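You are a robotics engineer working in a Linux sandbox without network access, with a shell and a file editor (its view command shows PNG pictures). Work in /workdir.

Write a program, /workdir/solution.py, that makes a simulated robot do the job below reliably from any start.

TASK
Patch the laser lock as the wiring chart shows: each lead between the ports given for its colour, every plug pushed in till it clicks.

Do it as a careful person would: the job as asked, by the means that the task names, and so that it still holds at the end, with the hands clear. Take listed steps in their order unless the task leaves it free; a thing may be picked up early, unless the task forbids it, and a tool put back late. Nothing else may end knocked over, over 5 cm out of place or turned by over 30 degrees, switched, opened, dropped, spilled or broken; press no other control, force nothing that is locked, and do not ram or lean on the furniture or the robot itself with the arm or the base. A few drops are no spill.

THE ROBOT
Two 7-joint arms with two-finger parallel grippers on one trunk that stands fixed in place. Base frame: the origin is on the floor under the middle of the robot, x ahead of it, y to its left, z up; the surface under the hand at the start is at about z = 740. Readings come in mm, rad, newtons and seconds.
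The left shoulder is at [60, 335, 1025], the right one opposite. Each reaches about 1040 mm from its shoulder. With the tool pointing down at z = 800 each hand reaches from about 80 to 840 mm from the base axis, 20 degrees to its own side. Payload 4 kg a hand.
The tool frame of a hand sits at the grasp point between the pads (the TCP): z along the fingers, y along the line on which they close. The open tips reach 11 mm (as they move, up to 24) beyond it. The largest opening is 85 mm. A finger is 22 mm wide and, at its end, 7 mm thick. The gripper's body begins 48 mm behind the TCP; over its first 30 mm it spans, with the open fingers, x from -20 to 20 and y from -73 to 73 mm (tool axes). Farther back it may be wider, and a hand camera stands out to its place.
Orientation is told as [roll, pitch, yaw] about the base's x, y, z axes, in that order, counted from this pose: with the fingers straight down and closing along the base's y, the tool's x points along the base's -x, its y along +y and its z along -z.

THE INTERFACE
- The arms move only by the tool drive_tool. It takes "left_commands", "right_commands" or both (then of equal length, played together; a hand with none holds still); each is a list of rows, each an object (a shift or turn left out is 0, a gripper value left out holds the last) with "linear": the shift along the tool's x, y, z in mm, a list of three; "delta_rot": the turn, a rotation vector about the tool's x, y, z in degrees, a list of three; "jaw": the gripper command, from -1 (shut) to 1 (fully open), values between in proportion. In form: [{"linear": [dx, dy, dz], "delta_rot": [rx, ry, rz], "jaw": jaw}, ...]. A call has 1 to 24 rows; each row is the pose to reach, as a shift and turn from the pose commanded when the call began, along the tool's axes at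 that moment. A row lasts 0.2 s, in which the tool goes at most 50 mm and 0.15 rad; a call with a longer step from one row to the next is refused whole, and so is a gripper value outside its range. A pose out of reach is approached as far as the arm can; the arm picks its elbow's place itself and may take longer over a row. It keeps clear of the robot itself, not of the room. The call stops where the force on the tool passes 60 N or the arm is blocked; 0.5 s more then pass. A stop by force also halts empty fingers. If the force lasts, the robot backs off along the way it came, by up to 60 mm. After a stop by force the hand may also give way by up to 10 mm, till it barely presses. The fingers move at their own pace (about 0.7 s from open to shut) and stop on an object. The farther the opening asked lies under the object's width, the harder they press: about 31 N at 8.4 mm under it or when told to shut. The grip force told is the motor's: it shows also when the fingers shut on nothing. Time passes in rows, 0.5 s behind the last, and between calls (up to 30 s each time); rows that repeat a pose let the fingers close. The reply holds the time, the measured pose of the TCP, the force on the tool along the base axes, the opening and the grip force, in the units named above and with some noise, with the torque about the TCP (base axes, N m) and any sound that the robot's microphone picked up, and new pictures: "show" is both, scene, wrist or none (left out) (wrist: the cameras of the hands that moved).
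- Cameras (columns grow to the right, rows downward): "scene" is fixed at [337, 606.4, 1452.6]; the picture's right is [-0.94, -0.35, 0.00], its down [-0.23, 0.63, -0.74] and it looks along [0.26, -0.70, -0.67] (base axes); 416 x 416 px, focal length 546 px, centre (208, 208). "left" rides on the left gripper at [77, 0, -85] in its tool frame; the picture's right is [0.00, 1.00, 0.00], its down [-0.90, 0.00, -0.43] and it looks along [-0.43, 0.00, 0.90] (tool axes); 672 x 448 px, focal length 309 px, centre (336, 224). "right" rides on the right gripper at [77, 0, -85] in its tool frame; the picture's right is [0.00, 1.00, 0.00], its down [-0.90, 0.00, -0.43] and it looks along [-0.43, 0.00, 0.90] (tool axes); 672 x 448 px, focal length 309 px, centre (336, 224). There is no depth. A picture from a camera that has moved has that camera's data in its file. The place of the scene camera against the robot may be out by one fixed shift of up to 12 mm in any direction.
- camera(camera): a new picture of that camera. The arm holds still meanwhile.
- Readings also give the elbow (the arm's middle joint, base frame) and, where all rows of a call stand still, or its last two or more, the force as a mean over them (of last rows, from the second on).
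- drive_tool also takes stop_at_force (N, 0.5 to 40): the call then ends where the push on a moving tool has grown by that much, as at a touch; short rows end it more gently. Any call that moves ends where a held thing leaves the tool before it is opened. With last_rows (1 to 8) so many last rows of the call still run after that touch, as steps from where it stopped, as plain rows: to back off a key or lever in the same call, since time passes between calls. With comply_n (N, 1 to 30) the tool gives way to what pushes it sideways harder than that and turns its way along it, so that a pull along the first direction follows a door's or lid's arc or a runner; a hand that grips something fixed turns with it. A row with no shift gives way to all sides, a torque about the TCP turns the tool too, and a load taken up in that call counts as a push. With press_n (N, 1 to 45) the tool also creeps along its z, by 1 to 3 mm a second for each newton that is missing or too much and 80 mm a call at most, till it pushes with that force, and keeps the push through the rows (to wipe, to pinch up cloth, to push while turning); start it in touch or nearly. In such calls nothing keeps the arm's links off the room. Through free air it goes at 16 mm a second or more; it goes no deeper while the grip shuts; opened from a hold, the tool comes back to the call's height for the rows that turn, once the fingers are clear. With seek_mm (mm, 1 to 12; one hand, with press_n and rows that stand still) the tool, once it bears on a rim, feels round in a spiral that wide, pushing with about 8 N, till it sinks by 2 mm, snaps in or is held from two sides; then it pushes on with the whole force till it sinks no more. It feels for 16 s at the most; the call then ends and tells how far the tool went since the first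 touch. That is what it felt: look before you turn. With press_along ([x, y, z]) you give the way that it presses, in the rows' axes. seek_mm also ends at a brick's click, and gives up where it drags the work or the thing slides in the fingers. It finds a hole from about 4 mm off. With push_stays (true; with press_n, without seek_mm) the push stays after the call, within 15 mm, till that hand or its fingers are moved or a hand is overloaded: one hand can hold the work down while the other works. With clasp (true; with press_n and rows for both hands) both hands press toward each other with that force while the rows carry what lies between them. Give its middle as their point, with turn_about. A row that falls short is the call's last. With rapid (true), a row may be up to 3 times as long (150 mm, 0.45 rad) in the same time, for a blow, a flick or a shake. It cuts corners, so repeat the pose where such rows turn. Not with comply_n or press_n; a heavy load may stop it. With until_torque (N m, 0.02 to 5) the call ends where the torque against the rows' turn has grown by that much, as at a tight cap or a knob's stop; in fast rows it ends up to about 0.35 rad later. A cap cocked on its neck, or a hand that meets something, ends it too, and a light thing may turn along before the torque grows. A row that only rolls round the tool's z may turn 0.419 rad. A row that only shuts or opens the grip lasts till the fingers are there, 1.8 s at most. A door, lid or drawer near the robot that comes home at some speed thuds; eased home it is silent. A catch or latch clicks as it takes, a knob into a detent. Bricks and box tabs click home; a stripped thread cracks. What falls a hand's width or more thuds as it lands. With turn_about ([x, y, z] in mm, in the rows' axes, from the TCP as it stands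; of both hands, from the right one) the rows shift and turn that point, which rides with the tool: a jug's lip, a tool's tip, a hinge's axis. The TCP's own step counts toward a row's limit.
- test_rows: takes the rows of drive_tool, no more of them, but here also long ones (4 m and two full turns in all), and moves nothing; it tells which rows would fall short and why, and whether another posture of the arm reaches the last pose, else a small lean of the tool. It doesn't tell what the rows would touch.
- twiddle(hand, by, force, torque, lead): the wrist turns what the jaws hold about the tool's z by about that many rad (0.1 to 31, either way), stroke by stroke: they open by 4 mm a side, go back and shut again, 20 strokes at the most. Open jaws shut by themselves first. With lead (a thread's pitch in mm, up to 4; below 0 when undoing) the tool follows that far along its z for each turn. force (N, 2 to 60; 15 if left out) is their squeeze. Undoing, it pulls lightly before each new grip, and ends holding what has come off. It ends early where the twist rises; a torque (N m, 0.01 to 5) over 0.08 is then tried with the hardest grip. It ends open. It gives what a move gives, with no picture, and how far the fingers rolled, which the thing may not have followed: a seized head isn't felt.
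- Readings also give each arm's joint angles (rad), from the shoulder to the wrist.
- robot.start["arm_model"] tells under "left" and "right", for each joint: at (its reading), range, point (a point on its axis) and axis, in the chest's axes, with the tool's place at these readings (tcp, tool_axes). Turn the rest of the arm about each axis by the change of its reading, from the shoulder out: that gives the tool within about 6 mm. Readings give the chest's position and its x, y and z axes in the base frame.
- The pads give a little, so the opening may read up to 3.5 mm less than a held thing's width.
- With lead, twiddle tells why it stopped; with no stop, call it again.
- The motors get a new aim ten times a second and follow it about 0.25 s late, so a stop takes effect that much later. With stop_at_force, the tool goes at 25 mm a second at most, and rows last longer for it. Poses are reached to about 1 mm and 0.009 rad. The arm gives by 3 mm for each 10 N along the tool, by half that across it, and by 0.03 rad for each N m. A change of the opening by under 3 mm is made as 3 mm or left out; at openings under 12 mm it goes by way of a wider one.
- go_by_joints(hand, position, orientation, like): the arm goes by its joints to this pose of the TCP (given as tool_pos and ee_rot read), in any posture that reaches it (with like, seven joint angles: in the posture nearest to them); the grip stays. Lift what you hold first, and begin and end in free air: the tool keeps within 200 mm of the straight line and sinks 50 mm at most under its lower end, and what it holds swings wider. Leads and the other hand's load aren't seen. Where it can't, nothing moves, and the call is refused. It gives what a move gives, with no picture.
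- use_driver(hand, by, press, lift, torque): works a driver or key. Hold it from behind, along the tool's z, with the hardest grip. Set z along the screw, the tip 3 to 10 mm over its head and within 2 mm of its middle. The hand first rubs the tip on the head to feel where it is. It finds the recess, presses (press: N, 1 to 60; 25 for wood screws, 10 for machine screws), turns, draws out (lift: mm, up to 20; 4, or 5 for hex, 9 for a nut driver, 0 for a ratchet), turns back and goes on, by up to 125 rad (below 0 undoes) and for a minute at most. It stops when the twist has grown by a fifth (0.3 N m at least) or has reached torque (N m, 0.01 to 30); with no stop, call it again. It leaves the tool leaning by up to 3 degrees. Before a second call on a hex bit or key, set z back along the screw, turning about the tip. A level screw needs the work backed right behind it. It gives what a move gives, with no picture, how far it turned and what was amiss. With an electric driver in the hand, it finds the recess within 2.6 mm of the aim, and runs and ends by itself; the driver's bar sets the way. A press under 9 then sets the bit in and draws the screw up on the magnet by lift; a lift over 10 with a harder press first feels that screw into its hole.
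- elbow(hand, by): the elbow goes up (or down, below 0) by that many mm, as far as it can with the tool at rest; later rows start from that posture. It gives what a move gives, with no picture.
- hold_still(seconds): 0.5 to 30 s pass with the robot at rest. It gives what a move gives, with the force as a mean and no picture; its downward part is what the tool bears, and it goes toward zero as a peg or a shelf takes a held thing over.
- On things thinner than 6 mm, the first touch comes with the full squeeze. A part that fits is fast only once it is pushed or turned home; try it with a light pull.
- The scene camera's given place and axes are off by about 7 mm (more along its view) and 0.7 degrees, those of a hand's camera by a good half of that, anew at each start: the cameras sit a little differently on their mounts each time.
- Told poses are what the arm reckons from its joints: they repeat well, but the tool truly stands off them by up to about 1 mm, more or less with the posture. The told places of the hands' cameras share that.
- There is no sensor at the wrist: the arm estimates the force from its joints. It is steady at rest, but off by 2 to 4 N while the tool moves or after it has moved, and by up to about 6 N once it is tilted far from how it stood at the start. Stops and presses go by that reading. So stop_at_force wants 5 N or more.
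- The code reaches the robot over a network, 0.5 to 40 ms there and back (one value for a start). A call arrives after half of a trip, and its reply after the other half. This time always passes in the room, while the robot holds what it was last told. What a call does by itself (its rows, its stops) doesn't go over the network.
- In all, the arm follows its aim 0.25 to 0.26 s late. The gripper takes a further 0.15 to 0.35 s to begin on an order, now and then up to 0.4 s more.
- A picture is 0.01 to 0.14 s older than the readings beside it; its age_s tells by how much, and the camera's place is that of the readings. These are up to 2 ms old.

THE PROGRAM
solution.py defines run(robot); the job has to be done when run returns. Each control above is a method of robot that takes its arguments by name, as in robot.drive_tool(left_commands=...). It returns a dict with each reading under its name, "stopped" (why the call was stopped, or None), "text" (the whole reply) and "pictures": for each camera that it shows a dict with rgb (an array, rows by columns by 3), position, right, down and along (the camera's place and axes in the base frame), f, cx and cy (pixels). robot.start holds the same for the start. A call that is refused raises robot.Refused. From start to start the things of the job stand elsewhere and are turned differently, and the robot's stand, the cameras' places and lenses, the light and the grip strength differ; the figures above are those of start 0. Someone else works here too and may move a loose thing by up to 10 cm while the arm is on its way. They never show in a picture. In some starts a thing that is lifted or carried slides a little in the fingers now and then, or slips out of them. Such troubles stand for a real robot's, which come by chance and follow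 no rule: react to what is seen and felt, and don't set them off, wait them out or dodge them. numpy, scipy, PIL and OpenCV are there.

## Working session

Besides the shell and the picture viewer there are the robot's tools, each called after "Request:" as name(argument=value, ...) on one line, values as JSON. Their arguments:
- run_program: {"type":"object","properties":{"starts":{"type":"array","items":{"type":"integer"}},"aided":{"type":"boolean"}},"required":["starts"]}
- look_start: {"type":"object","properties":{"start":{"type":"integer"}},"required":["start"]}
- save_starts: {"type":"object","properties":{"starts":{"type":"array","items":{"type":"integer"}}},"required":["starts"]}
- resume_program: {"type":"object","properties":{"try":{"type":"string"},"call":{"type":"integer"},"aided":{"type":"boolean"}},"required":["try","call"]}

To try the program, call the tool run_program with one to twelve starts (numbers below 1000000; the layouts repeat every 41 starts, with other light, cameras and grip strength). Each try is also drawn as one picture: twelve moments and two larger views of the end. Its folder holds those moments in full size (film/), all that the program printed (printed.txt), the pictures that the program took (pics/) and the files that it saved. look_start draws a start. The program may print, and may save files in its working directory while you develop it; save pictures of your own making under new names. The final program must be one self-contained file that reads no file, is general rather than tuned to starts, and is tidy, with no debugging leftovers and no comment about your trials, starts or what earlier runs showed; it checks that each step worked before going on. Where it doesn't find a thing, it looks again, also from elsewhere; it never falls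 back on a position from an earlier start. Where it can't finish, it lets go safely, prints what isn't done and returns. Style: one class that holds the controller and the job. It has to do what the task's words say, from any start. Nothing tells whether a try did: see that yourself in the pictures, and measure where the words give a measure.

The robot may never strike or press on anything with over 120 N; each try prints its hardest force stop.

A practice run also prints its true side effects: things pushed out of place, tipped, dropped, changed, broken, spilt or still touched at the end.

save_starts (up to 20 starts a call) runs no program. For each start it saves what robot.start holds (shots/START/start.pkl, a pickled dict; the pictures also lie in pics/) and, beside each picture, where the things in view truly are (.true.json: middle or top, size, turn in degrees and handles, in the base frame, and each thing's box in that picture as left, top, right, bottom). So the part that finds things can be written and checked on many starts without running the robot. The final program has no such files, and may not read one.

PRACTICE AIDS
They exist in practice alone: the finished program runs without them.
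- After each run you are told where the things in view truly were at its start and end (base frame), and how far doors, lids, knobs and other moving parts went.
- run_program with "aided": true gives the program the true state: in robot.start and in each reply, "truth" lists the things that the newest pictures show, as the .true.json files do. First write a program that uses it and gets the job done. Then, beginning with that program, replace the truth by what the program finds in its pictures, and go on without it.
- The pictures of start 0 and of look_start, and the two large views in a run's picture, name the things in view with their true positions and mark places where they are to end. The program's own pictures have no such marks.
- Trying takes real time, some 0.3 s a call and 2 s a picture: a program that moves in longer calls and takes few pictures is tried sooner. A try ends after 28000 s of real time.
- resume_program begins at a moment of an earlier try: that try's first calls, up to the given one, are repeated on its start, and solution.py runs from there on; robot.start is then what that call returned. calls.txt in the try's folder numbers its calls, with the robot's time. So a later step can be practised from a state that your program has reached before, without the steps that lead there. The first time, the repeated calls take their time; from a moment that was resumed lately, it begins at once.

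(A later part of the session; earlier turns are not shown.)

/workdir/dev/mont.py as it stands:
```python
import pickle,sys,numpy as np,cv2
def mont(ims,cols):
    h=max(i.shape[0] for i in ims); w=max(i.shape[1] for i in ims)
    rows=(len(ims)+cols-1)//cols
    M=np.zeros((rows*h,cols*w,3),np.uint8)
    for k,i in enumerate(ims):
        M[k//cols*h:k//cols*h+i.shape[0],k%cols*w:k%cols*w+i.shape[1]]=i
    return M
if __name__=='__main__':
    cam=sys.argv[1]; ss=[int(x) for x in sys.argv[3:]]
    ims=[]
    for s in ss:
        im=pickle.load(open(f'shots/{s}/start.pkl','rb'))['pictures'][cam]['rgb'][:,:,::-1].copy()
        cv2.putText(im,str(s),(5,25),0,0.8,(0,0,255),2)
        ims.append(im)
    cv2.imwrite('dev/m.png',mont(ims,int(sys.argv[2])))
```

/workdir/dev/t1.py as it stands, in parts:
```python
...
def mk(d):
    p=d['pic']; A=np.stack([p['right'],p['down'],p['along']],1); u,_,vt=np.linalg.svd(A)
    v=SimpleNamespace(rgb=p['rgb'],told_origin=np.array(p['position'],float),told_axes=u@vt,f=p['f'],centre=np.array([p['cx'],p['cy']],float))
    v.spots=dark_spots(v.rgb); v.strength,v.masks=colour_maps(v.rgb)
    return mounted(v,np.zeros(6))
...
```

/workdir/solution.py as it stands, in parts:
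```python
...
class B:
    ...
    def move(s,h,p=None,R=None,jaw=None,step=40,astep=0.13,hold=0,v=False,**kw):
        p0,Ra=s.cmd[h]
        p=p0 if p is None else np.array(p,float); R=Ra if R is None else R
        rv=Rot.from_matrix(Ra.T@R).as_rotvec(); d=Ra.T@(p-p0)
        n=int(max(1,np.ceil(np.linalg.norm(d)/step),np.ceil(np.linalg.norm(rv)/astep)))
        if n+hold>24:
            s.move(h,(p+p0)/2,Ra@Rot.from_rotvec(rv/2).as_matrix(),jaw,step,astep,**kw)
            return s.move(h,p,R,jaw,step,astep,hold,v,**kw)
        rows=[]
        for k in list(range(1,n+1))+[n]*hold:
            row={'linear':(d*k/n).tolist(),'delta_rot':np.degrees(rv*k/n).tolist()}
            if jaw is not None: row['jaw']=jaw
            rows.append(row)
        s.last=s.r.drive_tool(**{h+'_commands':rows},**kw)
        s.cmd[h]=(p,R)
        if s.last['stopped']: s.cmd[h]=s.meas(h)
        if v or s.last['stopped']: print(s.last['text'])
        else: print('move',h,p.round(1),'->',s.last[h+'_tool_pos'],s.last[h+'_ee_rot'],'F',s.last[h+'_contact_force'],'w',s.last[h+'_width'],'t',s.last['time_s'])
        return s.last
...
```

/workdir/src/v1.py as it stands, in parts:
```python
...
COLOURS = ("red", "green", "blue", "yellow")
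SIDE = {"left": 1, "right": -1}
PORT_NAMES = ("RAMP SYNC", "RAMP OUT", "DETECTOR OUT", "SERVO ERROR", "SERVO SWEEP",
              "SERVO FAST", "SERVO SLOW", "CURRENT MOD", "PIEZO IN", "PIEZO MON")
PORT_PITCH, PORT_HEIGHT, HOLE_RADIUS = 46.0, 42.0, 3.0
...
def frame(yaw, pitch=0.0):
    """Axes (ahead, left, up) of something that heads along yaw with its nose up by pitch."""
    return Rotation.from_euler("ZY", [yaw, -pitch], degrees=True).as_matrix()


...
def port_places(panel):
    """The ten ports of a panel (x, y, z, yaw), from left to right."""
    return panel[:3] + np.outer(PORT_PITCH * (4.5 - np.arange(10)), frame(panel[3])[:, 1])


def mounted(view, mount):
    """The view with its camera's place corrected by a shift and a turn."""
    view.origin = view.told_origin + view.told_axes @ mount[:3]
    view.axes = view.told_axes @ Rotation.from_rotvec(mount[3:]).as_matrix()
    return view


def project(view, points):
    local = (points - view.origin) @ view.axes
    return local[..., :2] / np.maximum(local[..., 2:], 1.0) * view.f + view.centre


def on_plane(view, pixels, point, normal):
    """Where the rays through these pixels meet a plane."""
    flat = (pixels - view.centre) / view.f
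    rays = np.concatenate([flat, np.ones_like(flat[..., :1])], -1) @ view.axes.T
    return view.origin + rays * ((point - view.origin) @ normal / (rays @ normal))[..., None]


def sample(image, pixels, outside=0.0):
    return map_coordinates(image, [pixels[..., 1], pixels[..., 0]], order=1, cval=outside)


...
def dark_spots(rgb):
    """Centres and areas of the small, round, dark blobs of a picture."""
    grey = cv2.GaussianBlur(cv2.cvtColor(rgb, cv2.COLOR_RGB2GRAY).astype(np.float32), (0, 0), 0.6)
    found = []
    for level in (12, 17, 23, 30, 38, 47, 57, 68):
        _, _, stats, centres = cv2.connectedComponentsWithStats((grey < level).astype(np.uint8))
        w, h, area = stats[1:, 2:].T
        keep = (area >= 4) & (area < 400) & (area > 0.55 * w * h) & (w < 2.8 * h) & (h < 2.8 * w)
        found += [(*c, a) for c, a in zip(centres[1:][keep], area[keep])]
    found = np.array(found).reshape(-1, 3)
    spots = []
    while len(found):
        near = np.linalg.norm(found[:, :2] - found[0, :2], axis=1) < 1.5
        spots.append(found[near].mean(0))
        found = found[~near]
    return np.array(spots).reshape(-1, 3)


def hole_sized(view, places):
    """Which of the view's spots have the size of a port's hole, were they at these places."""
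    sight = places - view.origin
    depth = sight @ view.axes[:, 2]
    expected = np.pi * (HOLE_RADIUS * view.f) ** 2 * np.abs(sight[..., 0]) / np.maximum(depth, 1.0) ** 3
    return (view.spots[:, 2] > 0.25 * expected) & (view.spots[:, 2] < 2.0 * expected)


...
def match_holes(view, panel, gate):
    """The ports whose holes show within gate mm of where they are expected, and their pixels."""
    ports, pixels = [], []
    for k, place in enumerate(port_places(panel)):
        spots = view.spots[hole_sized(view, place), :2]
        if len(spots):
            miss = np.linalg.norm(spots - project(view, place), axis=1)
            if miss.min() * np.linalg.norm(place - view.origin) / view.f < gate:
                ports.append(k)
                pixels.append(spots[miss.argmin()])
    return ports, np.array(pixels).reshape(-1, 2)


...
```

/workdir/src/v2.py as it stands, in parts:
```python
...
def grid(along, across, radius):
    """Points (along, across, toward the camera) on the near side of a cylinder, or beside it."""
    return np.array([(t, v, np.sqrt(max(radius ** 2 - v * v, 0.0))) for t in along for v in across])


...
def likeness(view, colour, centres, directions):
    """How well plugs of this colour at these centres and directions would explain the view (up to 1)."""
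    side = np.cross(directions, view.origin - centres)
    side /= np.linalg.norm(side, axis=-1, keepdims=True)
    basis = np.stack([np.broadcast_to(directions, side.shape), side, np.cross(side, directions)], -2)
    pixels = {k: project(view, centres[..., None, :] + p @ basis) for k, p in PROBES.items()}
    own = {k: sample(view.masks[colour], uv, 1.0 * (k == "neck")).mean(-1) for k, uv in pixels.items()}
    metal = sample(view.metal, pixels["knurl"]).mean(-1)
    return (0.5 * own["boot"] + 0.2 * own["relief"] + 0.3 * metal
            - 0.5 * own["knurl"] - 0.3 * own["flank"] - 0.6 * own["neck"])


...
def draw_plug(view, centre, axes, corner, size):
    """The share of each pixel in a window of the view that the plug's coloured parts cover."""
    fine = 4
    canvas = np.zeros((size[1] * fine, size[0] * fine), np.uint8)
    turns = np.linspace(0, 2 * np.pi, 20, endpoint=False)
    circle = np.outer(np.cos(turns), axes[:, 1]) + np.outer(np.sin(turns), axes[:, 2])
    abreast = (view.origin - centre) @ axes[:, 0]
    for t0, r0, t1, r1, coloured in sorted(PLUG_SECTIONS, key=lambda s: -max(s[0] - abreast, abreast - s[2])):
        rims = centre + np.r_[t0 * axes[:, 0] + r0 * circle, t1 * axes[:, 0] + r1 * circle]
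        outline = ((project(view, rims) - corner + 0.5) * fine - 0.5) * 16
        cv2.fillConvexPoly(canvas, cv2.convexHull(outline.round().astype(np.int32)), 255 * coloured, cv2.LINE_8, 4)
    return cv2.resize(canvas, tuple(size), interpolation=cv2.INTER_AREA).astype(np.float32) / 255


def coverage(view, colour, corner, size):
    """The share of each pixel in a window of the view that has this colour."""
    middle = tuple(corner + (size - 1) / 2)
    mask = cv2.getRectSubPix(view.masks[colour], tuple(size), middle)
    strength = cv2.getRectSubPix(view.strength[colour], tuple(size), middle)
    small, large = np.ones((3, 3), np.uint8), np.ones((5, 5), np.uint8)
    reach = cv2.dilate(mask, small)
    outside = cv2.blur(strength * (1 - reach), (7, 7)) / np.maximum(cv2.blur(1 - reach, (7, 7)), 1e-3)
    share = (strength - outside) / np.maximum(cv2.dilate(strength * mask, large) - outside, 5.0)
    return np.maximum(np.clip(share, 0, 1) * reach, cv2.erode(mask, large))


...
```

View /workdir/dev/m.png

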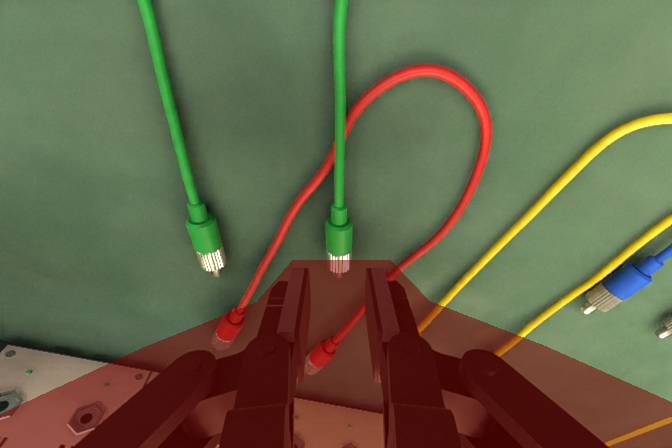

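```bash
cd /workdir; python3 - <<'E'
import pickle,cv2,sys
sys.path.insert(0,'dev')
from mont import mont
ims=[]
for s,i,u,v in ((7,16,638,219),(8,6,151,220),(2,8,30,266),(16,16,578,289),(2,16,625,281),(31,18,398,234),(4,7,49,231),(4,16,605,84)):
    im=pickle.load(open(f'runs/008_start{s}/D.pkl','rb'))[i]['pic']['rgb'][:,:,::-1].copy()
    c=cv2.resize(cv2.getRectSubPix(im,(120,120),(u,v)),None,fx=3,fy=3,interpolation=cv2.INTER_CUBIC); cv2.circle(c,(180,180),3,(255,0,255),-1); ims.append(c)
cv2.imwrite('dev/m.png',mont(ims,4))
E
```

```text
(no output)
```

View /workdir/dev/m.png

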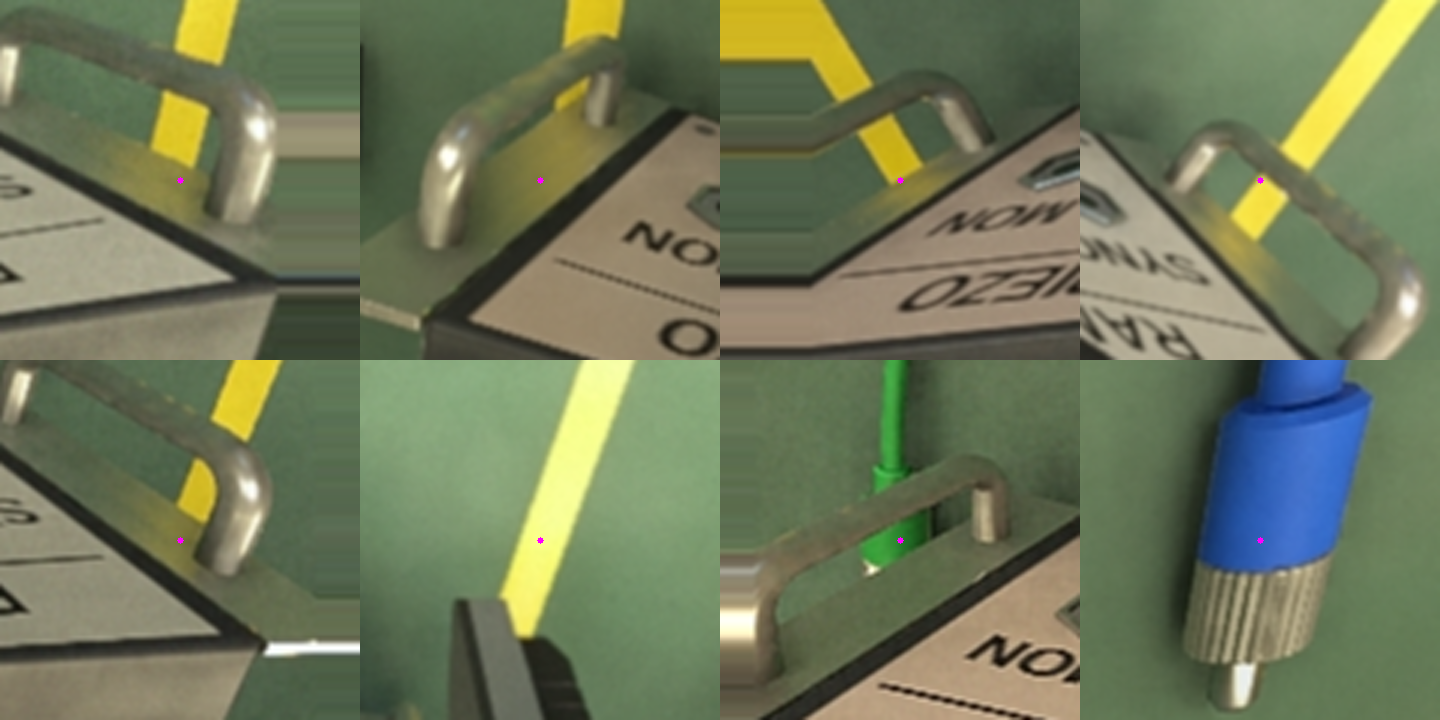

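```bash
cd /workdir; cat > dev/t5.py <<'E'
import sys,pickle,time
sys.path.insert(0,'src'); sys.path.insert(0,'dev')
from t1 import *
from v2 import *
C=pickle.load(open('dev/cal.pkl','rb'))
rows=pickle.load(open('dev/rows.pkl','rb'))
np.set_printoptions(precision=2)
res={c:[] for c in COLOURS}; tab=[]; met=[]; worst=[]
for s in (2,3,4,7,8,12,16,19,23,27,30,31):
    D=pickle.load(open(f'runs/008_start{s}/D.pkl','rb'))
    TR={(t['name'],tuple(t['centre'])):t for d in D for t in d['truth'] if 'plug' in t['name']}
    for i,d in enumerate(D):
        if d['tag'] not in('survey','top','pre'): continue
        v=mounted(mk(d),C[s,d['hand']][1]); f=cv2.GaussianBlur(v.rgb.astype(np.float32),(0,0),.6); peak=f.max(2)+6
        T=np.median(f[20:200,150:520].reshape(-1,3),0); tab.append(T)
        for t in TR.values():
            c=t['name'].split()[0]; A=frame(t['yaw']+90); p=np.array(t['centre'])+[-2,0,.5]
            uv=project(v,p)
            if not(80<uv[0]<590 and 40<uv[1]<240): continue
            u=project(v,p+np.outer([-9,-5,-1],A[:,0]))
            pur=sample(v.strength[c]/peak,u).mean(); res[c].append(pur)
            worst.append((pur/{'red':.42,'green':.36,'blue':.2,'yellow':.42}[c],s,i,c,uv.round(),[int(sample(f[...,k],u).mean()) for k in range(3)],T.round()))
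for c in COLOURS: print(c,np.percentile(res[c],[0,1,5,50,100]))
tab=np.array(tab); pk=tab.max(1)+6
print('table green',np.percentile((tab[:,1]-tab[:,[0,2]].max(1))/pk,[0,50,100]),'yellow',np.percentile((tab[:,:2].min(1)-tab[:,2])/pk,[0,50,100]),'G-R',np.percentile((tab[:,1]-tab[:,0])/pk,[0,50,100]),'G',np.percentile(tab[:,1],[0,50,100]))
for w in sorted(worst,key=lambda w:w[0])[:10]: print(*w)
E
python3 dev/t5.py
```

```text
red [0.49 0.56 0.6  0.68 0.76]
green [0.52 0.52 0.53 0.56 0.61]
blue [0.37 0.37 0.39 0.43 0.5 ]
yellow [0.24 0.31 0.42 0.6  0.76]
table green [0.1  0.16 0.2 ] yellow [0.02 0.11 0.18] G-R [0.1  0.16 0.2 ] G [ 85.01 128.33 171.44]
0.5624305 31 15 yellow [188. 108.] [230, 237, 172] [128. 158. 117.]
0.7271568 31 15 yellow [120. 135.] [230, 237, 155] [128. 158. 117.]
0.7305154 31 16 yellow [336. 108.] [240, 248, 162] [130. 158. 116.]
0.7492478 31 16 yellow [235. 110.] [239, 247, 159] [130. 158. 116.]
0.9813243 23 5 yellow [394.  80.] [254, 254, 147] [142. 165. 116.]
1.005439 30 15 yellow [357.  84.] [219, 215, 119] [115. 132.  94.]
1.0057106 30 8 yellow [448. 159.] [254, 254, 144] [138. 160. 115.]
1.0073435 30 15 yellow [308. 128.] [229, 224, 124] [115. 132.  94.]
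1.0264393 23 16 yellow [239. 102.] [212, 206, 112] [ 99. 116.  84.]
1.0350018 23 15 yellow [138.  45.] [228, 222, 120] [107. 126.  92.]
```

```bash
cd /workdir; cat > src/main.py <<'E'
"""Patch the laser lock as its wiring chart shows.

Each hand calibrates its camera on the row of ports.  Then, plug by plug, a hand finds a loose plug,
takes it by its boot, measures how it sits in the fingers and pushes it into its port till it clicks.
Lengths are in mm, angles in degrees, places in the robot's base frame unless said otherwise.
"""
from types import SimpleNamespace

import cv2
import numpy as np
from scipy.ndimage import map_coordinates
from scipy.optimize import least_squares, linear_sum_assignment
from scipy.spatial.transform import Rotation

TABLE = 740.0
UP = np.array([0.0, 0.0, 1.0])
COLOURS = ("red", "green", "blue", "yellow")

# The lock: its ports from left to right, and its solid parts as (front, back, |side| from, |side| to, height).
PORT_NAMES = ("RAMP SYNC", "RAMP OUT", "DETECTOR OUT", "SERVO ERROR", "SERVO SWEEP",
              "SERVO FAST", "SERVO SLOW", "CURRENT MOD", "PIEZO IN", "PIEZO MON")
PORT_PITCH, PORT_HEIGHT, HOLE_RADIUS = 46.0, 42.0, 3.0
LOCK_PARTS = ((3, 160, -238, 238, 100), (3, 10, -253, 253, 100), (-26, 5, 236, 251, 90), (-26, 5, -251, -236, 90))

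# A plug, measured along its axis from its middle; sections are (from, radius, to, radius, coloured).
PLUG_RADIUS, PLUG_REAR, BOOT_REAR, KNURL_FRONT, PIN_TIP = 6.5, -24.0, -14.0, 16.0, 24.0
PLUG_SECTIONS = ((-31, 2.0, PLUG_REAR, 2.0, True), (PLUG_REAR, 3.75, BOOT_REAR, 3.75, True),
                 (BOOT_REAR, 5.6, -13, 6.55, True), (-13, 6.55, 4, 6.55, True), (4, 6.5, KNURL_FRONT, 6.5, False))

# The robot.  Gripper layers are (tool z, half size in x, half size in y) at the working opening.
SIDE = {"left": 1, "right": -1}
TOOL_DOWN = np.diag([-1.0, 1.0, -1.0])
FULL_OPENING, OPENING, FINGER_TIP, PAD_HALF = 85.0, 23.0, 24.0, 11.0
GRIPPER_LAYERS = ((24, 11, 19), (10, 11, 20), (-2, 11, 26), (-14, 13, 27), (-28, 20, 43), (-48, 20, 55),
                  (-69, 20, 66), (-80, 38, 66), (-110, 45, 60))
FINGER_OUTLINE = np.array([(19, 9, -55), (11, 9, 26), (12, 21, 26), (14, 30, -2), (19, 50, -25), (19, 72, -55)], float)
ELBOW_OUT = [-0.8, 0.8, -1.6, 1.7, 0.8, 1.5, 2.2]
TRAVEL_HEIGHT, CARRY_HEIGHT, GRIP_TILT = TABLE + 150, TABLE + 78, 10.0


class Setback(Exception):
    """A step did not work out; the job goes on from a fresh look."""


# ---------------------------------------------------------------------------------------- geometry

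def frame(yaw, pitch=0.0):
    """Axes (ahead, left, up) of something that heads along yaw with its nose up by pitch."""
    return Rotation.from_euler("ZY", [yaw, -pitch], degrees=True).as_matrix()


def tool_frame(yaw=0.0, tilt=0.0):
    """Axes of a tool that points down, leans ahead by tilt and has its camera behind."""
    return frame(yaw, tilt) @ TOOL_DOWN


def heading(axes):
    return float(np.degrees(np.arctan2(axes[1, 0], axes[0, 0])))


def elevation(axes):
    return float(np.degrees(np.arcsin(axes[2, 0])))


def port_places(panel):
    """The ten ports of a panel (x, y, z, yaw), from left to right."""
    return panel[:3] + np.outer(PORT_PITCH * (4.5 - np.arange(10)), frame(panel[3])[:, 1])


def gripper_hull():
    """Points all round the gripper and its camera, in the tool's frame."""
    line = np.linspace(-1, 1, 13)
    square = np.array([p for k in line for p in ((k, -1), (k, 1), (-1, k), (1, k))])
    depths, half_x, half_y = np.array(GRIPPER_LAYERS[::-1], float).T
    rings = [np.c_[square * [np.interp(z, depths, half_x), np.interp(z, depths, half_y)], np.full(len(square), z)]
             for z in np.arange(FINGER_TIP, depths[0], -6.0)]
    return np.vstack(rings + [np.c_[square * [22, 25] + [77, 0], np.full(len(square), -72.0)]])


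GRIPPER_HULL = gripper_hull()


# ---------------------------------------------------------------------------------------- cameras

def mounted(view, mount):
    """The view with its camera's place corrected by a shift and a turn."""
    view.origin = view.told_origin + view.told_axes @ mount[:3]
    view.axes = view.told_axes @ Rotation.from_rotvec(mount[3:]).as_matrix()
    return view


def project(view, points):
    local = (points - view.origin) @ view.axes
    return local[..., :2] / np.maximum(local[..., 2:], 1.0) * view.f + view.centre


def on_plane(view, pixels, point, normal):
    """Where the rays through these pixels meet a plane."""
    flat = (pixels - view.centre) / view.f
    rays = np.concatenate([flat, np.ones_like(flat[..., :1])], -1) @ view.axes.T
    return view.origin + rays * ((point - view.origin) @ normal / (rays @ normal))[..., None]


def sample(image, pixels, outside=0.0):
    return map_coordinates(image, [pixels[..., 1], pixels[..., 0]], order=1, cval=outside)


def colour_maps(rgb):
    """The strength of each lead colour in every pixel, the masks of where it is pure, and the mask of metal."""
    r, g, b = np.moveaxis(cv2.GaussianBlur(rgb.astype(np.float32), (0, 0), 0.6), 2, 0)
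    peak = np.maximum(np.maximum(r, g), b) + 6
    strength = {"red": r - np.maximum(g, b), "green": g - np.maximum(r, b),
                "blue": b - np.maximum(r, g), "yellow": np.minimum(r, g) - b}
    # Yellow bleaches in highlights, so less is asked of bright pixels.
    least = {"red": 0.42 * peak, "green": 0.36 * peak, "blue": 0.22 * peak,
             "yellow": np.interp(peak, (0, 185, 235), (0, 78, 48))}
    masks = {c: (strength[c] > least[c]).astype(np.float32) for c in COLOURS}
    tint = peak - 6 - np.minimum(np.minimum(r, g), b)
    return strength, masks, ((g - r < 0.08 * peak) & (tint < 0.36 * peak)).astype(np.float32)


def make_view(picture, mount):
    u, _, vt = np.linalg.svd(np.stack([picture["right"], picture["down"], picture["along"]], 1))
    view = SimpleNamespace(rgb=picture["rgb"], f=picture["f"], centre=np.array([picture["cx"], picture["cy"]], float),
                           told_origin=np.array(picture["position"], float), told_axes=u @ vt)
    view.strength, view.masks, view.metal = colour_maps(view.rgb)
    view.spots = dark_spots(view.rgb)
    view.sight = np.ones(view.rgb.shape[:2], np.float32)
    return mounted(view, mount)


def hide(view, corners):
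    """Mark what lies behind the convex body with these corners as out of sight."""
    pixels = np.clip(project(view, corners), -30000, 30000).astype(np.int32)
    cv2.fillConvexPoly(view.sight, cv2.convexHull(pixels), 0)


# ---------------------------------------------------------------------------------------- ports

def dark_spots(rgb):
    """Centres and areas of the small, round, dark blobs of a picture."""
    grey = cv2.GaussianBlur(cv2.cvtColor(rgb, cv2.COLOR_RGB2GRAY).astype(np.float32), (0, 0), 0.6)
    found = []
    for level in (8, 12, 17, 23, 30, 38, 47, 57, 68):
        _, _, stats, centres = cv2.connectedComponentsWithStats((grey < level).astype(np.uint8))
        w, h, area = stats[1:, 2:].T
        keep = (area >= 4) & (area < 400) & (area > 0.55 * w * h) & (w < 2.8 * h) & (h < 2.8 * w)
        found += [(*c, a) for c, a in zip(centres[1:][keep], area[keep])]
    found, spots = np.array(found).reshape(-1, 3), []
    while len(found):
        near = np.linalg.norm(found[:, :2] - found[0, :2], axis=1) < 1.5
        spots.append(found[near].mean(0))
        found = found[~near]
    return np.array(spots).reshape(-1, 3)


def hole_sized(view, places):
    """Which of the view's spots have the size of a port's hole, were they at these places."""
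    sight = places - view.origin
    depth = np.maximum(sight @ view.axes[:, 2], 1.0)
    expected = np.pi * (HOLE_RADIUS * view.f) ** 2 * np.abs(sight[..., 0]) / depth ** 3
    return (view.spots[:, 2] > 0.25 * expected) & (view.spots[:, 2] < 2.0 * expected)


def find_port_row(view, least):
    """The panel whose row of holes shows in the view with both ends and at least so many holes, or None."""
    places = on_plane(view, view.spots[:, :2], (TABLE + PORT_HEIGHT) * UP, UP)
    places = places[hole_sized(view, places) & (places[:, 0] > view.origin[0])]
    best, best_score = None, 0.0
    for left in places:
        for right in places:
            span = left - right
            if abs(np.linalg.norm(span) / (9 * PORT_PITCH) - 1) > 0.06 or span[1] < 2 * abs(span[0]):
                continue
            row = np.linspace(left, right, 10)
            miss = np.linalg.norm(row[:, None] - places, axis=2).min(1)
            score = np.maximum(5.0 - miss, 0).sum()
            if (miss < 4).sum() >= least and score > best_score:
                best, best_score = np.r_[row.mean(0), np.degrees(np.arctan2(-span[0], span[1]))], score
    return best


def match_holes(view, panel, gate):
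    """The ports whose holes show within gate mm of where they are expected, and their pixels."""
    ports, pixels = [], []
    for port, place in enumerate(port_places(panel)):
        spots = view.spots[hole_sized(view, place), :2]
        miss = np.linalg.norm(spots - project(view, place), axis=1) * np.linalg.norm(place - view.origin) / view.f
        if len(spots) and miss.min() < gate:
            ports.append(port)
            pixels.append(spots[miss.argmin()])
    return ports, np.array(pixels).reshape(-1, 2)


def adjust(views, panel, mount):
    """Fit the panel's pose and the camera's mount to the holes in several views; also tells how many fitted."""
    state = np.r_[panel, mount]
    doubt = np.array([3.0, 3.0, 4.0, 0.008, 0.008, 0.008])
    for gate in (12.0, 5.0, 2.0):
        matches = [match_holes(mounted(view, state[4:]), state[:4], gate) for view in views]

        def residuals(x):
            errors = [(project(mounted(view, x[4:]), port_places(x)[ports]) - pixels).ravel() / 0.5
                      for view, (ports, pixels) in zip(views, matches)]
            return np.concatenate(errors + [x[4:] / doubt, [x[2] - TABLE - PORT_HEIGHT]])

        state = least_squares(residuals, state, loss="soft_l1", x_scale=np.r_[1, 1, 1, 0.2, doubt / 3]).x
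    return state[:4], state[4:], [len(ports) for ports, _ in matches]


# ---------------------------------------------------------------------------------------- plugs

def probes(along, across, radius):
    """Points (along, across, toward the camera) on the near side of a cylinder, or beside it."""
    return np.array([(t, v, np.sqrt(max(radius ** 2 - v * v, 0.0))) for t in along for v in across])


PROBES = {"boot": probes((-11, -7, -3, 1), (-4.3, 0, 4.3), PLUG_RADIUS),
          "relief": probes((-22, -18), (-1.5, 1.5), 3.75),
          "knurl": probes((7, 10, 13), (-3.5, 0, 3.5), PLUG_RADIUS),
          "flank": probes((-10, -4, 2), (-9.5, 9.5), 0),
          "neck": probes((-33, -30, -27), (-4.7, 4.7), 0)}


def likeness(view, colour, centres, directions):
    """How well plugs of this colour at these centres and directions would explain the view (up to 1)."""
    side = np.cross(directions, view.origin - centres)
    side /= np.linalg.norm(side, axis=-1, keepdims=True)
    basis = np.stack([np.broadcast_to(directions, side.shape), side, np.cross(side, directions)], -2)
    pixels = {part: project(view, centres[..., None, :] + points @ basis) for part, points in PROBES.items()}
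    own = {part: sample(view.masks[colour], uv, float(part == "neck")).mean(-1) for part, uv in pixels.items()}
    metal = sample(view.metal * view.sight, pixels["knurl"]).mean(-1)
    return (0.5 * own["boot"] + 0.2 * own["relief"] + 0.3 * metal
            - 0.5 * own["knurl"] - 0.3 * own["flank"] - 0.6 * own["neck"])


def draw_plug(view, centre, axes, corner, size):
    """The share of each pixel in a window of the view that the plug's coloured parts cover."""
    fine = 4
    canvas = np.zeros((size[1] * fine, size[0] * fine), np.uint8)
    turns = np.linspace(0, 2 * np.pi, 20, endpoint=False)
    circle = np.outer(np.cos(turns), axes[:, 1]) + np.outer(np.sin(turns), axes[:, 2])
    abreast = (view.origin - centre) @ axes[:, 0]
    for t0, r0, t1, r1, coloured in sorted(PLUG_SECTIONS, key=lambda s: -max(s[0] - abreast, abreast - s[2])):
        rims = centre + np.r_[t0 * axes[:, 0] + r0 * circle, t1 * axes[:, 0] + r1 * circle]
        outline = np.round(((project(view, rims) - corner + 0.5) * fine - 0.5) * 16).astype(np.int32)
        cv2.fillConvexPoly(canvas, cv2.convexHull(outline), 255 * coloured, cv2.LINE_8, 4)
    return cv2.resize(canvas, tuple(size), interpolation=cv2.INTER_AREA).astype(np.float32) / 255


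def coverage(view, colour, corner, size):
    """The share of each pixel in a window of the view that has this colour."""
    middle = tuple(corner + (size - 1) / 2)
    mask = cv2.getRectSubPix(view.masks[colour], tuple(size), middle)
    strength = cv2.getRectSubPix(view.strength[colour], tuple(size), middle)
    small, large = np.ones((3, 3), np.uint8), np.ones((5, 5), np.uint8)
    near = cv2.dilate(mask, small)
    outside = cv2.blur(strength * (1 - near), (7, 7)) / np.maximum(cv2.blur(1 - near, (7, 7)), 1e-3)
    share = (strength - outside) / np.maximum(cv2.dilate(strength * mask, large) - outside, 5.0)
    return np.maximum(np.clip(share, 0, 1) * near, cv2.erode(mask, large))


def fit_plug(views, plug, doubt):
    """Refine a plug on its outline in the views; doubt is (along, across, up, yaw, pitch)."""
    windows = []
    for view in views:
        ends = project(view, plug.centre + np.outer((-31, 14), plug.axes[:, 0]))
        margin = 14 * view.f / np.linalg.norm(plug.centre - view.origin)
        corner = np.floor(ends.min(0) - margin).astype(int)
        size = np.clip(np.ceil(ends.max(0) + margin).astype(int) - corner, 8, 300)
        windows.append((view, corner, size, coverage(view, plug.colour, corner, size)))

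    def pose(x):
        return plug.centre + plug.axes @ x[:3], plug.axes @ frame(x[3], x[4])

    def misfit(x, blur):
        return np.concatenate([cv2.GaussianBlur(draw_plug(view, *pose(x), corner, size) - seen, (0, 0), blur).ravel()
                               for view, corner, size, seen in windows])

    x, weight = np.zeros(5), 1 / np.square(doubt)
    for blur in (3, 3, 3, 3, 2, 2, 1.5, 1, 1, 1, 1):
        slopes = np.array([(misfit(x + d, blur) - misfit(x - d, blur)) / (2 * d.sum())
                           for d in np.diag([0.4, 0.4, 0.4, 1.5, 1.5])], float)
        x -= np.linalg.solve(slopes @ slopes.T + np.diag(weight), slopes @ misfit(x, blur) + weight * x)
    centre, axes = pose(x)
    return make_plug(plug.colour, centre, axes, max(likeness(v, plug.colour, centre, axes[:, 0]) for v in views))


def make_plug(colour, centre, axes, score=0.0):
    return SimpleNamespace(colour=colour, centre=centre, axes=axes, score=float(score))


def find_plugs(view, colour):
    """The plugs of this colour that lie on the table in the view, the clearest first."""
    mask = view.masks[colour] * view.sight
    rows, columns = np.nonzero(cv2.blur(mask, (5, 5)) > 0.6)
    places = on_plane(view, np.c_[columns, rows].astype(float), (TABLE + PLUG_RADIUS) * UP, UP)
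    sight = places - view.origin
    places = places[(sight @ view.axes[:, 2] > 0) & (np.linalg.norm(sight, axis=1) < 600)]
    places = np.unique(np.round(places / [2, 2, 0.5]), axis=0) * [2, 2, 0.5]
    yaws = np.arange(-180.0, 180.0, 12.0)
    directions = np.array([frame(yaw)[:, 0] for yaw in yaws])
    places = places[sample(mask, project(view, places[:, None] + 3.5 * directions[::3])).mean(1) > 0.6]
    centres = places[:, None] + 5 * directions
    scores = likeness(view, colour, centres, directions)
    plugs = []
    for _ in range(4):
        if not scores.size or scores.max() < 0.55:
            break
        i, j = np.unravel_index(scores.argmax(), scores.shape)
        plug = fit_plug([view], make_plug(colour, centres[i, j], frame(yaws[j])), (5, 5, 0.7, 15, 2))
        if plug.score > 0.66 and all(np.linalg.norm(plug.centre - p.centre) > 11 for p in plugs):
            plugs.append(plug)
        scores[np.linalg.norm(places - places[i], axis=1) < 11] = 0
        scores[np.linalg.norm(places - places[i] + 14 * directions[j], axis=1) < 8] = 0
    return sorted(plugs, key=lambda p: -p.score)


def clutter(view, centre, axes, half_width):
    """The share of the fingers' landing places, either side of this point, that cords or plugs cover."""
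    across = np.arange(half_width + 3, 21.0)
    spots = np.array([(t, side * v, 0) for t in np.arange(-13.0, 14.0) for v in across for side in (-1, 1)])
    pixels = project(view, np.r_[centre[:2], TABLE + 3] + spots @ frame(heading(axes)).T)
    return float(sample(np.maximum.reduce([*view.masks.values(), view.metal]) * view.sight, pixels).mean())


# ---------------------------------------------------------------------------------------- the job

class Patcher:
    """Drives the two arms through the job."""

    def __init__(self, robot):
        self.robot = robot
        self.now = robot.start
        self.hand = None
        self.mounts = {hand: np.zeros(6) for hand in SIDE}
        self.panels = {}
        self.wiring = {}
        self.filled = set()
        self.setbacks = []

    # ------------------------------------------------------------------ moving

    @property
    def tcp(self):
        return np.array(self.now[f"{self.hand}_tool_pos"], float)

    @property
    def tool(self):
        return Rotation.from_euler("xyz", self.now[f"{self.hand}_ee_rot"]).as_matrix() @ TOOL_DOWN

    @property
    def force(self):
        return np.array(self.now.get(f"{self.hand}_mean force", self.now[f"{self.hand}_contact_force"]), float)

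    @property
    def width(self):
        return self.now[f"{self.hand}_width"]

    @property
    def panel(self):
        return self.panels[self.hand]

    def drive(self, shift=(0, 0, 0), turn=(0, 0, 0), opening=None, step=40.0, rest=0, **options):
        """Shift (base axes) and turn (tool axes) the working hand, then rest; False if it was stopped."""
        shift, turn = self.tool.T @ shift, np.asarray(turn, float)
        count = int(max(1, min(np.ceil(np.linalg.norm(shift) / step), 24 - rest), np.ceil(np.linalg.norm(turn) / 8)))
        jaw = {} if opening is None else {"jaw": float(np.clip(2 * opening / FULL_OPENING - 1, -1, 1))}
        rows = [{"linear": (shift * share).tolist(), "delta_rot": (turn * share).tolist(), **jaw}
                for share in np.minimum(np.arange(1, count + rest + 1) / count, 1)]
        self.now = self.robot.drive_tool(**{f"{self.hand}_commands": rows}, **options)
        return not self.now["stopped"]

    def move(self, tcp, tool=None, exact=False, **options):
        """Take the working hand to a pose in a straight line; False if it did not get there."""
        tool = self.tool if tool is None else tool
        for _ in range(4):
            turn = Rotation.from_matrix(self.tool.T @ tool).as_rotvec(degrees=True)
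            share = min(1.0, 150 / max(np.linalg.norm(turn), 1e-6))
            if not self.drive(share * (tcp - self.tcp), share * turn, **options):
                return False
            miss = np.linalg.norm(tcp - self.tcp)
            twist = np.degrees(Rotation.from_matrix(self.tool.T @ tool).magnitude())
            if miss < (0.5 if exact else 4) and twist < (0.7 if exact else 2):
                break
        return miss < 4 and twist < 3

    def reach(self, tcp, tool=None, **options):
        if not self.move(tcp, tool, **options):
            raise Setback("the hand did not get where it was sent")

    def set_opening(self, opening):
        self.drive(opening=opening, rest=2)

    def rise(self):
        """Lift the hand straight up till it is above everything on the table."""
        if self.tcp[2] < TRAVEL_HEIGHT - 5:
            self.move(np.r_[self.tcp[:2], TRAVEL_HEIGHT], step=25)

    def travel(self, tcp, tool, opening=OPENING):
        """Take the empty hand to a pose above the table's things and let it settle there."""
        self.rise()
        self.reach(np.r_[tcp[:2], max(tcp[2], TRAVEL_HEIGHT)], tool, opening=opening, rest=2)
        if tcp[2] < TRAVEL_HEIGHT:
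            self.reach(tcp, tool, step=25, rest=2)

    def park(self):
        """Take the working hand to its own side, high up and with the elbow out."""
        self.rise()
        place = [450.0, 400.0 * SIDE[self.hand], TABLE + 290]
        try:
            self.now = self.robot.go_by_joints(hand=self.hand, position=place, orientation=[0, 0, 0], like=ELBOW_OUT)
        except self.robot.Refused:
            self.move(np.array(place), tool_frame())

    def use(self, hand):
        if self.hand not in (None, hand):
            self.park()
        self.hand = hand

    # ------------------------------------------------------------------ looking

    def solids(self):
        """The lock's parts and the seated plugs, as boxes in the panel's frame that stand on the table."""
        sides = [PORT_PITCH * (4.5 - port) for port in self.filled]
        return np.array([*LOCK_PARTS, *((-41, 0, y - 7, y + 7, PORT_HEIGHT + 7) for y in sides)], float)

    def look(self):
        """A picture from the working hand, with what the fingers and the lock hide marked as out of sight."""
        view = make_view(self.robot.camera(camera=self.hand)["pictures"][self.hand], self.mounts[self.hand])
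        for side in (1, -1):
            finger = (FINGER_OUTLINE + [0, (self.width - OPENING) / 2, 0]) * [1, side, 1]
            hide(view, self.tcp + finger @ self.tool.T)
        if self.hand in self.panels:
            for index, (x0, x1, y0, y1, top) in enumerate(self.solids()):
                bottom = 0 if index < len(LOCK_PARTS) else PORT_HEIGHT - 7
                box = np.array([(x, y, z) for x in (x0, x1) for y in (y0, y1) for z in (bottom, top)])
                hide(view, np.r_[self.panel[:2], TABLE] + box @ frame(self.panel[3]).T)
        return view

    def before_panel(self, distance, y, height):
        """The place at this y of the base and this height that is so far in front of the ports."""
        x, middle, _, yaw = self.panel
        return np.array([x - distance - (y - middle) * np.tan(np.radians(yaw)), y, TABLE + height])

    def find_panel(self):
        for x, y, height in ((400, 0, 240), (420, -90, 220), (420, 90, 220), (470, 0, 200), (370, 0, 280)):
            if self.move(np.array([x, y, TABLE + height]), tool_frame(0, 35), opening=FULL_OPENING, rest=3):
                panel = find_port_row(self.look(), max(2, 8 - len(self.filled)))
                if panel is not None:
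                    return panel
        raise Setback("the lock's ports were not found")

    def calibrate(self, panel):
        """Measure the panel as the working hand finds it, and how that hand's camera sits on its mount."""
        self.panels[self.hand] = panel
        y, views = np.clip(panel[1] + 60 * SIDE[self.hand], -80, 80), []
        for distance, height, yaw, tilt in ((110, 160, 0, 35), (70, 90, 28, 22), (70, 90, -28, 22),
                                            (60, 65, 0, GRIP_TILT), (40, 150, 0, 5)):
            if self.move(self.before_panel(distance, y, height), tool_frame(yaw, tilt), opening=FULL_OPENING, rest=4):
                views.append(self.look())
        panel, mount, counts = adjust(views, panel, self.mounts[self.hand])
        if sum(count >= 3 for count in counts) < 3:
            raise Setback("the ports did not show well enough to measure them")
        self.panels[self.hand], self.mounts[self.hand] = panel, mount

    def read_chart(self):
        self.wiring = {"yellow": (1, 4), "blue": (2, 3), "green": (5, 7), "red": (6, 8)}

    def open_ports(self, colour):
        return [port for port in self.wiring[colour] if port not in self.filled]

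    def survey(self):
        """The loose plugs that are still wanted, looking from one place after another till some show."""
        wanted = [colour for colour in self.wiring if self.open_ports(colour)]
        plugs = []
        for distance, offset in ((60, 0), (40, 200), (40, -200), (150, 0), (-30, 330), (-30, -330), (140, 250), (140, -250)):
            if offset:
                self.use("left" if offset > 0 else "right")
            try:
                self.travel(self.before_panel(distance, self.panel[1] + offset, 270), tool_frame())
            except Setback:
                continue
            view = self.look()
            for colour in wanted:
                for plug in find_plugs(view, colour):
                    known = [p for p in plugs if p.colour == colour]
                    if len(known) < len(self.open_ports(colour)) and all(
                            np.linalg.norm(p.centre - plug.centre) > 12 for p in known):
                        plug.clutter = clutter(view, plug.centre - 6 * plug.axes[:, 0], plug.axes, PLUG_RADIUS)
                        plugs.append(plug)
            if plugs:
                break
        return plugs

    # ------------------------------------------------------------------ planning

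    def clearance(self, tcp, tool):
        """How far the gripper in this pose keeps from the lock and the seated plugs."""
        points = (tcp + GRIPPER_HULL @ tool.T - np.r_[self.panel[:2], TABLE]) @ frame(self.panel[3])
        boxes = self.solids()[:, None]
        gaps = np.stack([np.maximum(boxes[..., 0] - points[:, 0], points[:, 0] - boxes[..., 1]),
                         np.maximum(boxes[..., 2] - points[:, 1], points[:, 1] - boxes[..., 3]),
                         points[:, 2] - boxes[..., 4]])
        return float(np.linalg.norm(np.maximum(gaps, 0), axis=0).min())

    def grip_pose(self, plug, along=-6.0):
        """The pose in which the pads stand either side of the boot, their tips just above the table."""
        yaw = heading(plug.axes)
        tool = tool_frame(yaw, GRIP_TILT)
        tcp = plug.centre + along * frame(yaw)[:, 0] - tool @ [1.0, 0.0, 19.5]
        tcp[2] = TABLE + 1.2 - (tool @ [PAD_HALF, 0, FINGER_TIP])[2]
        return tcp, tool

    def strain(self, hand, tcp, tool):
        """How awkward a pose is for an arm: 0 when it is easy, over 1 when it is about out of reach."""
        wrist = tcp - 250 * tool[:, 2] - np.array([60, 335 * SIDE[hand], 1025])
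        stretch = np.linalg.norm(wrist)
        twist = SIDE[hand] * (np.degrees(np.arctan2(wrist[1], wrist[0])) - heading(tool @ TOOL_DOWN))
        return max(0.0, (290 - stretch) / 40, (stretch - 640) / 70, (twist - 20) / 35, (-twist - 130) / 40)

    def choose(self, plugs):
        """The plug to take next, its port and the hand for it."""
        options = []
        places = port_places(self.panel)
        for plug in plugs:
            ports = sorted(self.open_ports(plug.colour))
            partner = next((p for p in plugs if p.colour == plug.colour and p is not plug), None)
            cost = 30 * plug.clutter + 2 * sum(np.linalg.norm(plug.centre - p) < 15 for p in self.setbacks)
            if partner is None:
                port = min(ports, key=lambda k: np.linalg.norm(places[k] - plug.centre))
            else:
                # The left plug takes the left port, and goes first unless it would cross its partner.
                side = 1 if plug.centre[1] > partner.centre[1] else -1
                port = ports[0] if side > 0 else ports[1]
                cost += float(side * (places[port][1] - partner.centre[1]) < 30)
            tcp, tool = self.grip_pose(plug)
            cost += 20 * (self.clearance(tcp, tool) < 3) + (self.panel[0] - plug.centre[0]) / 100
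            for hand in SIDE:
                strain = max(self.strain(hand, tcp, tool),
                             self.strain(hand, places[port] + [-32, 0, 20], tool_frame(0, GRIP_TILT)))
                options.append((cost + 6 * strain ** 2 + 0.4 * (hand != self.hand), plug, port, hand))
        return min(options, key=lambda option: option[0])[1:]

    # ------------------------------------------------------------------ handling a plug

    def sight_plug(self, plug):
        """Look at a plug from above; the plug as it now shows, and the view."""
        yaw = heading(plug.axes)
        self.travel(np.r_[(plug.centre + 25 * plug.axes[:, 0])[:2], TRAVEL_HEIGHT], tool_frame(yaw, 0))
        view = self.look()
        near = [p for p in find_plugs(view, plug.colour) if np.linalg.norm(p.centre - plug.centre) < 20]
        if not near:
            raise Setback(f"the {plug.colour} plug is no longer where it was")
        return near[0], view

    def pick(self, plug):
        """Take a plug by its boot; the plug in the tool's frame."""
        plug, above = self.sight_plug(plug)
        tcp, tool = self.grip_pose(plug)
        if self.clearance(tcp, tool) < 2:
            raise Setback(f"there is no room for the fingers at the {plug.colour} plug")
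        self.travel(np.r_[tcp[:2], TRAVEL_HEIGHT], tool)
        self.reach(tcp + 35 * UP, tool, step=15, rest=3, **({"stop_at_force": 6} if self.clearance(tcp, tool) < 25 else {}))
        close = self.look()
        if fit_plug([close], plug, (3, 3, 1, 5, 3)).score < 0.5:
            raise Setback(f"the {plug.colour} plug is no longer where it was")
        plug = fit_plug([above, close], plug, (3, 3, 1.5, 5, 6))
        tcp, tool = self.grip_pose(plug)
        self.reach(tcp + 12 * UP, tool, exact=True, step=8, stop_at_force=6)
        self.move(tcp, tool, step=4, rest=1, stop_at_force=6)
        if self.tcp[2] > tcp[2] + 3:
            raise Setback(f"something lies under the fingers at the {plug.colour} plug")
        self.set_opening(0)
        if not 11.0 < self.width < 14.5:
            raise Setback(f"the fingers did not close on the {plug.colour} plug alone")
        held = make_plug(plug.colour, self.tool.T @ (plug.centre - self.tcp) * [1, 0, 1],
                         self.tool.T @ frame(heading(self.tool @ TOOL_DOWN), elevation(plug.axes)))
        self.carry(self.tcp + 25 * UP, self.tool, rest=2)
        return self.measure_held(held, self.look())

    def measure_held(self, held, view):
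        """How the plug now sits in the fingers, in the tool's frame."""
        tcp, tool = self.tcp, self.tool
        plug = fit_plug([view], make_plug(held.colour, tcp + tool @ held.centre, tool @ held.axes), (3, 2, 1.0, 0.4, 8))
        if self.width < 10 or plug.score < 0.4:
            raise Setback(f"the {held.colour} plug slipped in the fingers")
        return make_plug(held.colour, tool.T @ (plug.centre - tcp), tool.T @ plug.axes, plug.score)

    def carry(self, tcp, tool, **options):
        """Move with a plug in the hand, stopping if its cord snags."""
        if not self.move(tcp, tool, stop_at_force=10, **options):
            raise Setback("the plug could not be carried on")

    def aim(self, held, tip):
        """The pose that holds the plug square to the panel with its pin's tip at this place."""
        axes = frame(self.panel[3])
        tool = axes @ held.axes.T
        return tip - PIN_TIP * axes[:, 0] - tool @ held.centre, tool

    def bring(self, held, port):
        """Carry the plug over the other leads to the front of its port."""
        inward = frame(self.panel[3])[:, 0]
        place = port_places(self.panel)[port]
        tcp, tool = self.aim(held, place - 28 * inward)
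        height = tcp[2] + CARRY_HEIGHT - place[2]
        retreat = max(0.0, (self.tcp - tcp) @ inward)
        self.carry(np.r_[self.tcp[:2], height], self.tool)
        if retreat > 5:
            self.carry(self.tcp - (retreat + 5) * inward, self.tool)
        self.carry(np.r_[tcp[:2], height], tool)
        self.carry(tcp, tool, rest=3)

    def insert(self, held, port):
        """Line the plug up with its port by sight and push it home."""
        axes = frame(self.panel[3])
        view = self.look()
        held = self.measure_held(held, view)
        ports, pixels = match_holes(view, self.panel, 4.0)
        if port not in ports:
            raise Setback(f"{PORT_NAMES[port]} does not show where it was")
        place = on_plane(view, pixels[ports.index(port)], self.panel[:3], axes[:, 0])
        self.carry(*self.aim(held, place - 5 * axes[:, 0]), exact=True, rest=2)
        if not self.push():
            raise Setback(f"the {held.colour} plug did not click into {PORT_NAMES[port]}")

    def push(self):
        """Push the held plug in, step by step, then take the load off the arm; True if it clicked."""
        axes = frame(self.panel[3])
        start, idle, sent, clicked = self.tcp, self.force, np.zeros(3), False
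        step = 6 * axes[:, 0]
        while not clicked and sent @ axes[:, 0] < 45:
            self.drive(step, step=2, rest=2)
            sent += step
            clicked = "snap" in str(self.now.get("heard", ""))
            load = (self.force - idle) @ axes
            if (self.tcp - start) @ axes[:, 0] > 18 or load[0] < -45 or self.now["stopped"]:
                break
            step = axes @ np.r_[3.0, 0.1 * load[1:]]
        self.drive(self.tcp - start - sent + 0.5 * axes[:, 0], step=5, rest=2)
        return clicked

    def let_go(self):
        """Lay down what the hand holds, or just open it, and lift it clear."""
        if 3 < self.width < OPENING - 4 and self.tcp[2] > TABLE + 30:
            self.move(np.minimum(self.tcp, self.before_panel(90, self.tcp[1], 400)), stop_at_force=10)
            self.move(np.r_[self.tcp[:2], TABLE + FINGER_TIP + 3], step=10, stop_at_force=6)
        self.set_opening(OPENING)
        self.rise()

    # ------------------------------------------------------------------ the whole job

    def patch_one(self):
        plugs = self.survey()
        if not plugs:
            raise Setback("no loose plug was found")
        plug, port, hand = self.choose(plugs)
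        self.setbacks.append(plug.centre)
        self.use(hand)
        held = self.pick(plug)
        self.bring(held, port)
        self.insert(held, port)
        self.setbacks.pop()
        self.filled.add(port)
        self.set_opening(OPENING)
        self.rise()

    def run(self):
        for self.hand in SIDE:
            self.park()
        panel = self.find_panel()
        self.read_chart()
        for hand in ("right", "left"):
            self.use(hand)
            self.calibrate(panel)
        for _ in range(14):
            if len(self.filled) == 8:
                break
            try:
                self.patch_one()
            except Setback as setback:
                print(f"Trying again: {setback}.")
                self.let_go()
        self.park()


def run(robot):
    Patcher(robot).run()
E
cat > dev/tail.py <<'E'


# ===== development wrapper (not part of the final program) =====
import pickle, traceback
np.set_printoptions(suppress=True, precision=1, linewidth=200)
LOG = []
def log(*a): LOG.append(' '.join(str(x) for x in a))
class Dev(Patcher):
    truth = []
    def __init__(s, robot):
        super().__init__(robot); s.D = []; s.depth = 0; s.calls = 0
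        for name in ('drive_tool', 'camera', 'go_by_joints', 'elbow', 'hold_still'):
            def wrap(f, name=name):
                def g(**kw):
                    s.calls += 1
                    o = f(**kw)
                    if 'truth' in o and name == 'camera': s.truth = o['truth']
                    if name == 'camera': s.lastpic = o['pictures'][kw['camera']]
                    else:
                        h = s.hand
                        ex = [l for l in o['text'].split('\n') if not l.startswith(('left', 'right', 'chest', 'time'))]
                        log(f"      #{s.calls} {name[:5]} {h[0]} t{o['time_s']} p{o[h+'_tool_pos']} r{np.degrees(o[h+'_ee_rot'])} F{np.array(o.get(h+'_mean force',o[h+'_contact_force']))} w{o[h+'_width']} q{np.array(o[h+'_joint angles'])}", *ex)
                    return o
                return g
            setattr(s, '_' + name, wrap(getattr(robot, name)))
        s.robot = SimpleNamespace(start=robot.start, Refused=robot.Refused, test_rows=robot.test_rows, **{n: getattr(s, '_' + n) for n in ('drive_tool', 'camera', 'go_by_joints', 'elbow', 'hold_still')})
    def look(s):
        v = super().look()
        import sys
        log(f'      #{s.calls} LOOK {sys._getframe(1).f_code.co_name}')
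        s.D.append(dict(call=s.calls, tag=sys._getframe(1).f_code.co_name, hand=s.hand, pic={k: x for k, x in s.lastpic.items() if k != 'rgb'}, truth=s.truth, tool=(s.tcp, s.tool), width=s.width, mount=s.mounts[s.hand].copy(), panel=s.panels.get(s.hand), filled=set(s.filled)))
        return v
    def err(s, colour, c, A):
        T = [t for t in s.truth if t['name'] == colour + ' plug']
        if not T: return ''
        t = min(T, key=lambda t: np.linalg.norm(c - t['centre']))
        return f"| truth {t['centre']} yaw {t['yaw']+90} tilt {t['tilt']} err {c - t['centre']}"
    def desc(s, p): return f"{p.colour} {p.centre} yaw {heading(p.axes):.0f} pitch {elevation(p.axes):.1f} score {p.score:.2f} {getattr(p,'clutter',0):.3f} {s.err(p.colour, p.centre, p.axes)}"
    def calibrate(s, *a):
        super().calibrate(*a); m = s.mounts[s.hand]
        ch = [t for t in s.truth if 'chassis' in t['name']]
        log('CAL', s.hand, s.panel, m[:3], np.degrees(m[3:]), *([s.panel[:3] - np.r_[np.array(ch[0]['centre'][:2]) - 66 * frame(ch[0]['yaw'] + 90)[:2, 0], 782]] if ch else []))
    def survey(s, *a):
        P = super().survey(*a)
        for p in P: log('   seen', s.desc(p))
        return P
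    def choose(s, *a):
        o = super().choose(*a); log('CHOOSE', s.desc(o[0]), *o[1:], f'#{s.calls}'); return o
    def measure_held(s, held, view):
        o = super().measure_held(held, view)
        log('  HELD', o.centre, f'tilt {elevation(TOOL_DOWN @ o.axes):.1f}', 'prior', held.centre, s.desc(make_plug(o.colour, s.tcp + s.tool @ o.centre, s.tool @ o.axes, o.score))); return o
    def push(s, *a, **k):
        log('  PUSH'); o = super().push(*a, **k); log('  PUSHED', o); return o
def run(robot):
    global print
    real = print
    def print(*a): log('PRINT', *a)
    d = Dev(robot)
    try: d.run()
    except Exception: log('EXC', traceback.format_exc()); real(traceback.format_exc()[-400:])
    finally:
        open('log.txt', 'w').write('\n'.join(LOG) + '\n'); pickle.dump(d.D, open('D.pkl', 'wb'))
        real(len(d.filled), 'filled; t', d.now['time_s'], '; notes', sum(l.startswith('PRINT') for l in LOG))
E
cat > dev/build.sh <<'E'
cd /workdir; cat src/main.py dev/tail.py $1 > solution.py; python3 -m py_compile solution.py && python3 -m pyflakes src/main.py 2>/dev/null
E
bash dev/build.sh; echo ok
```

```text
ok
```

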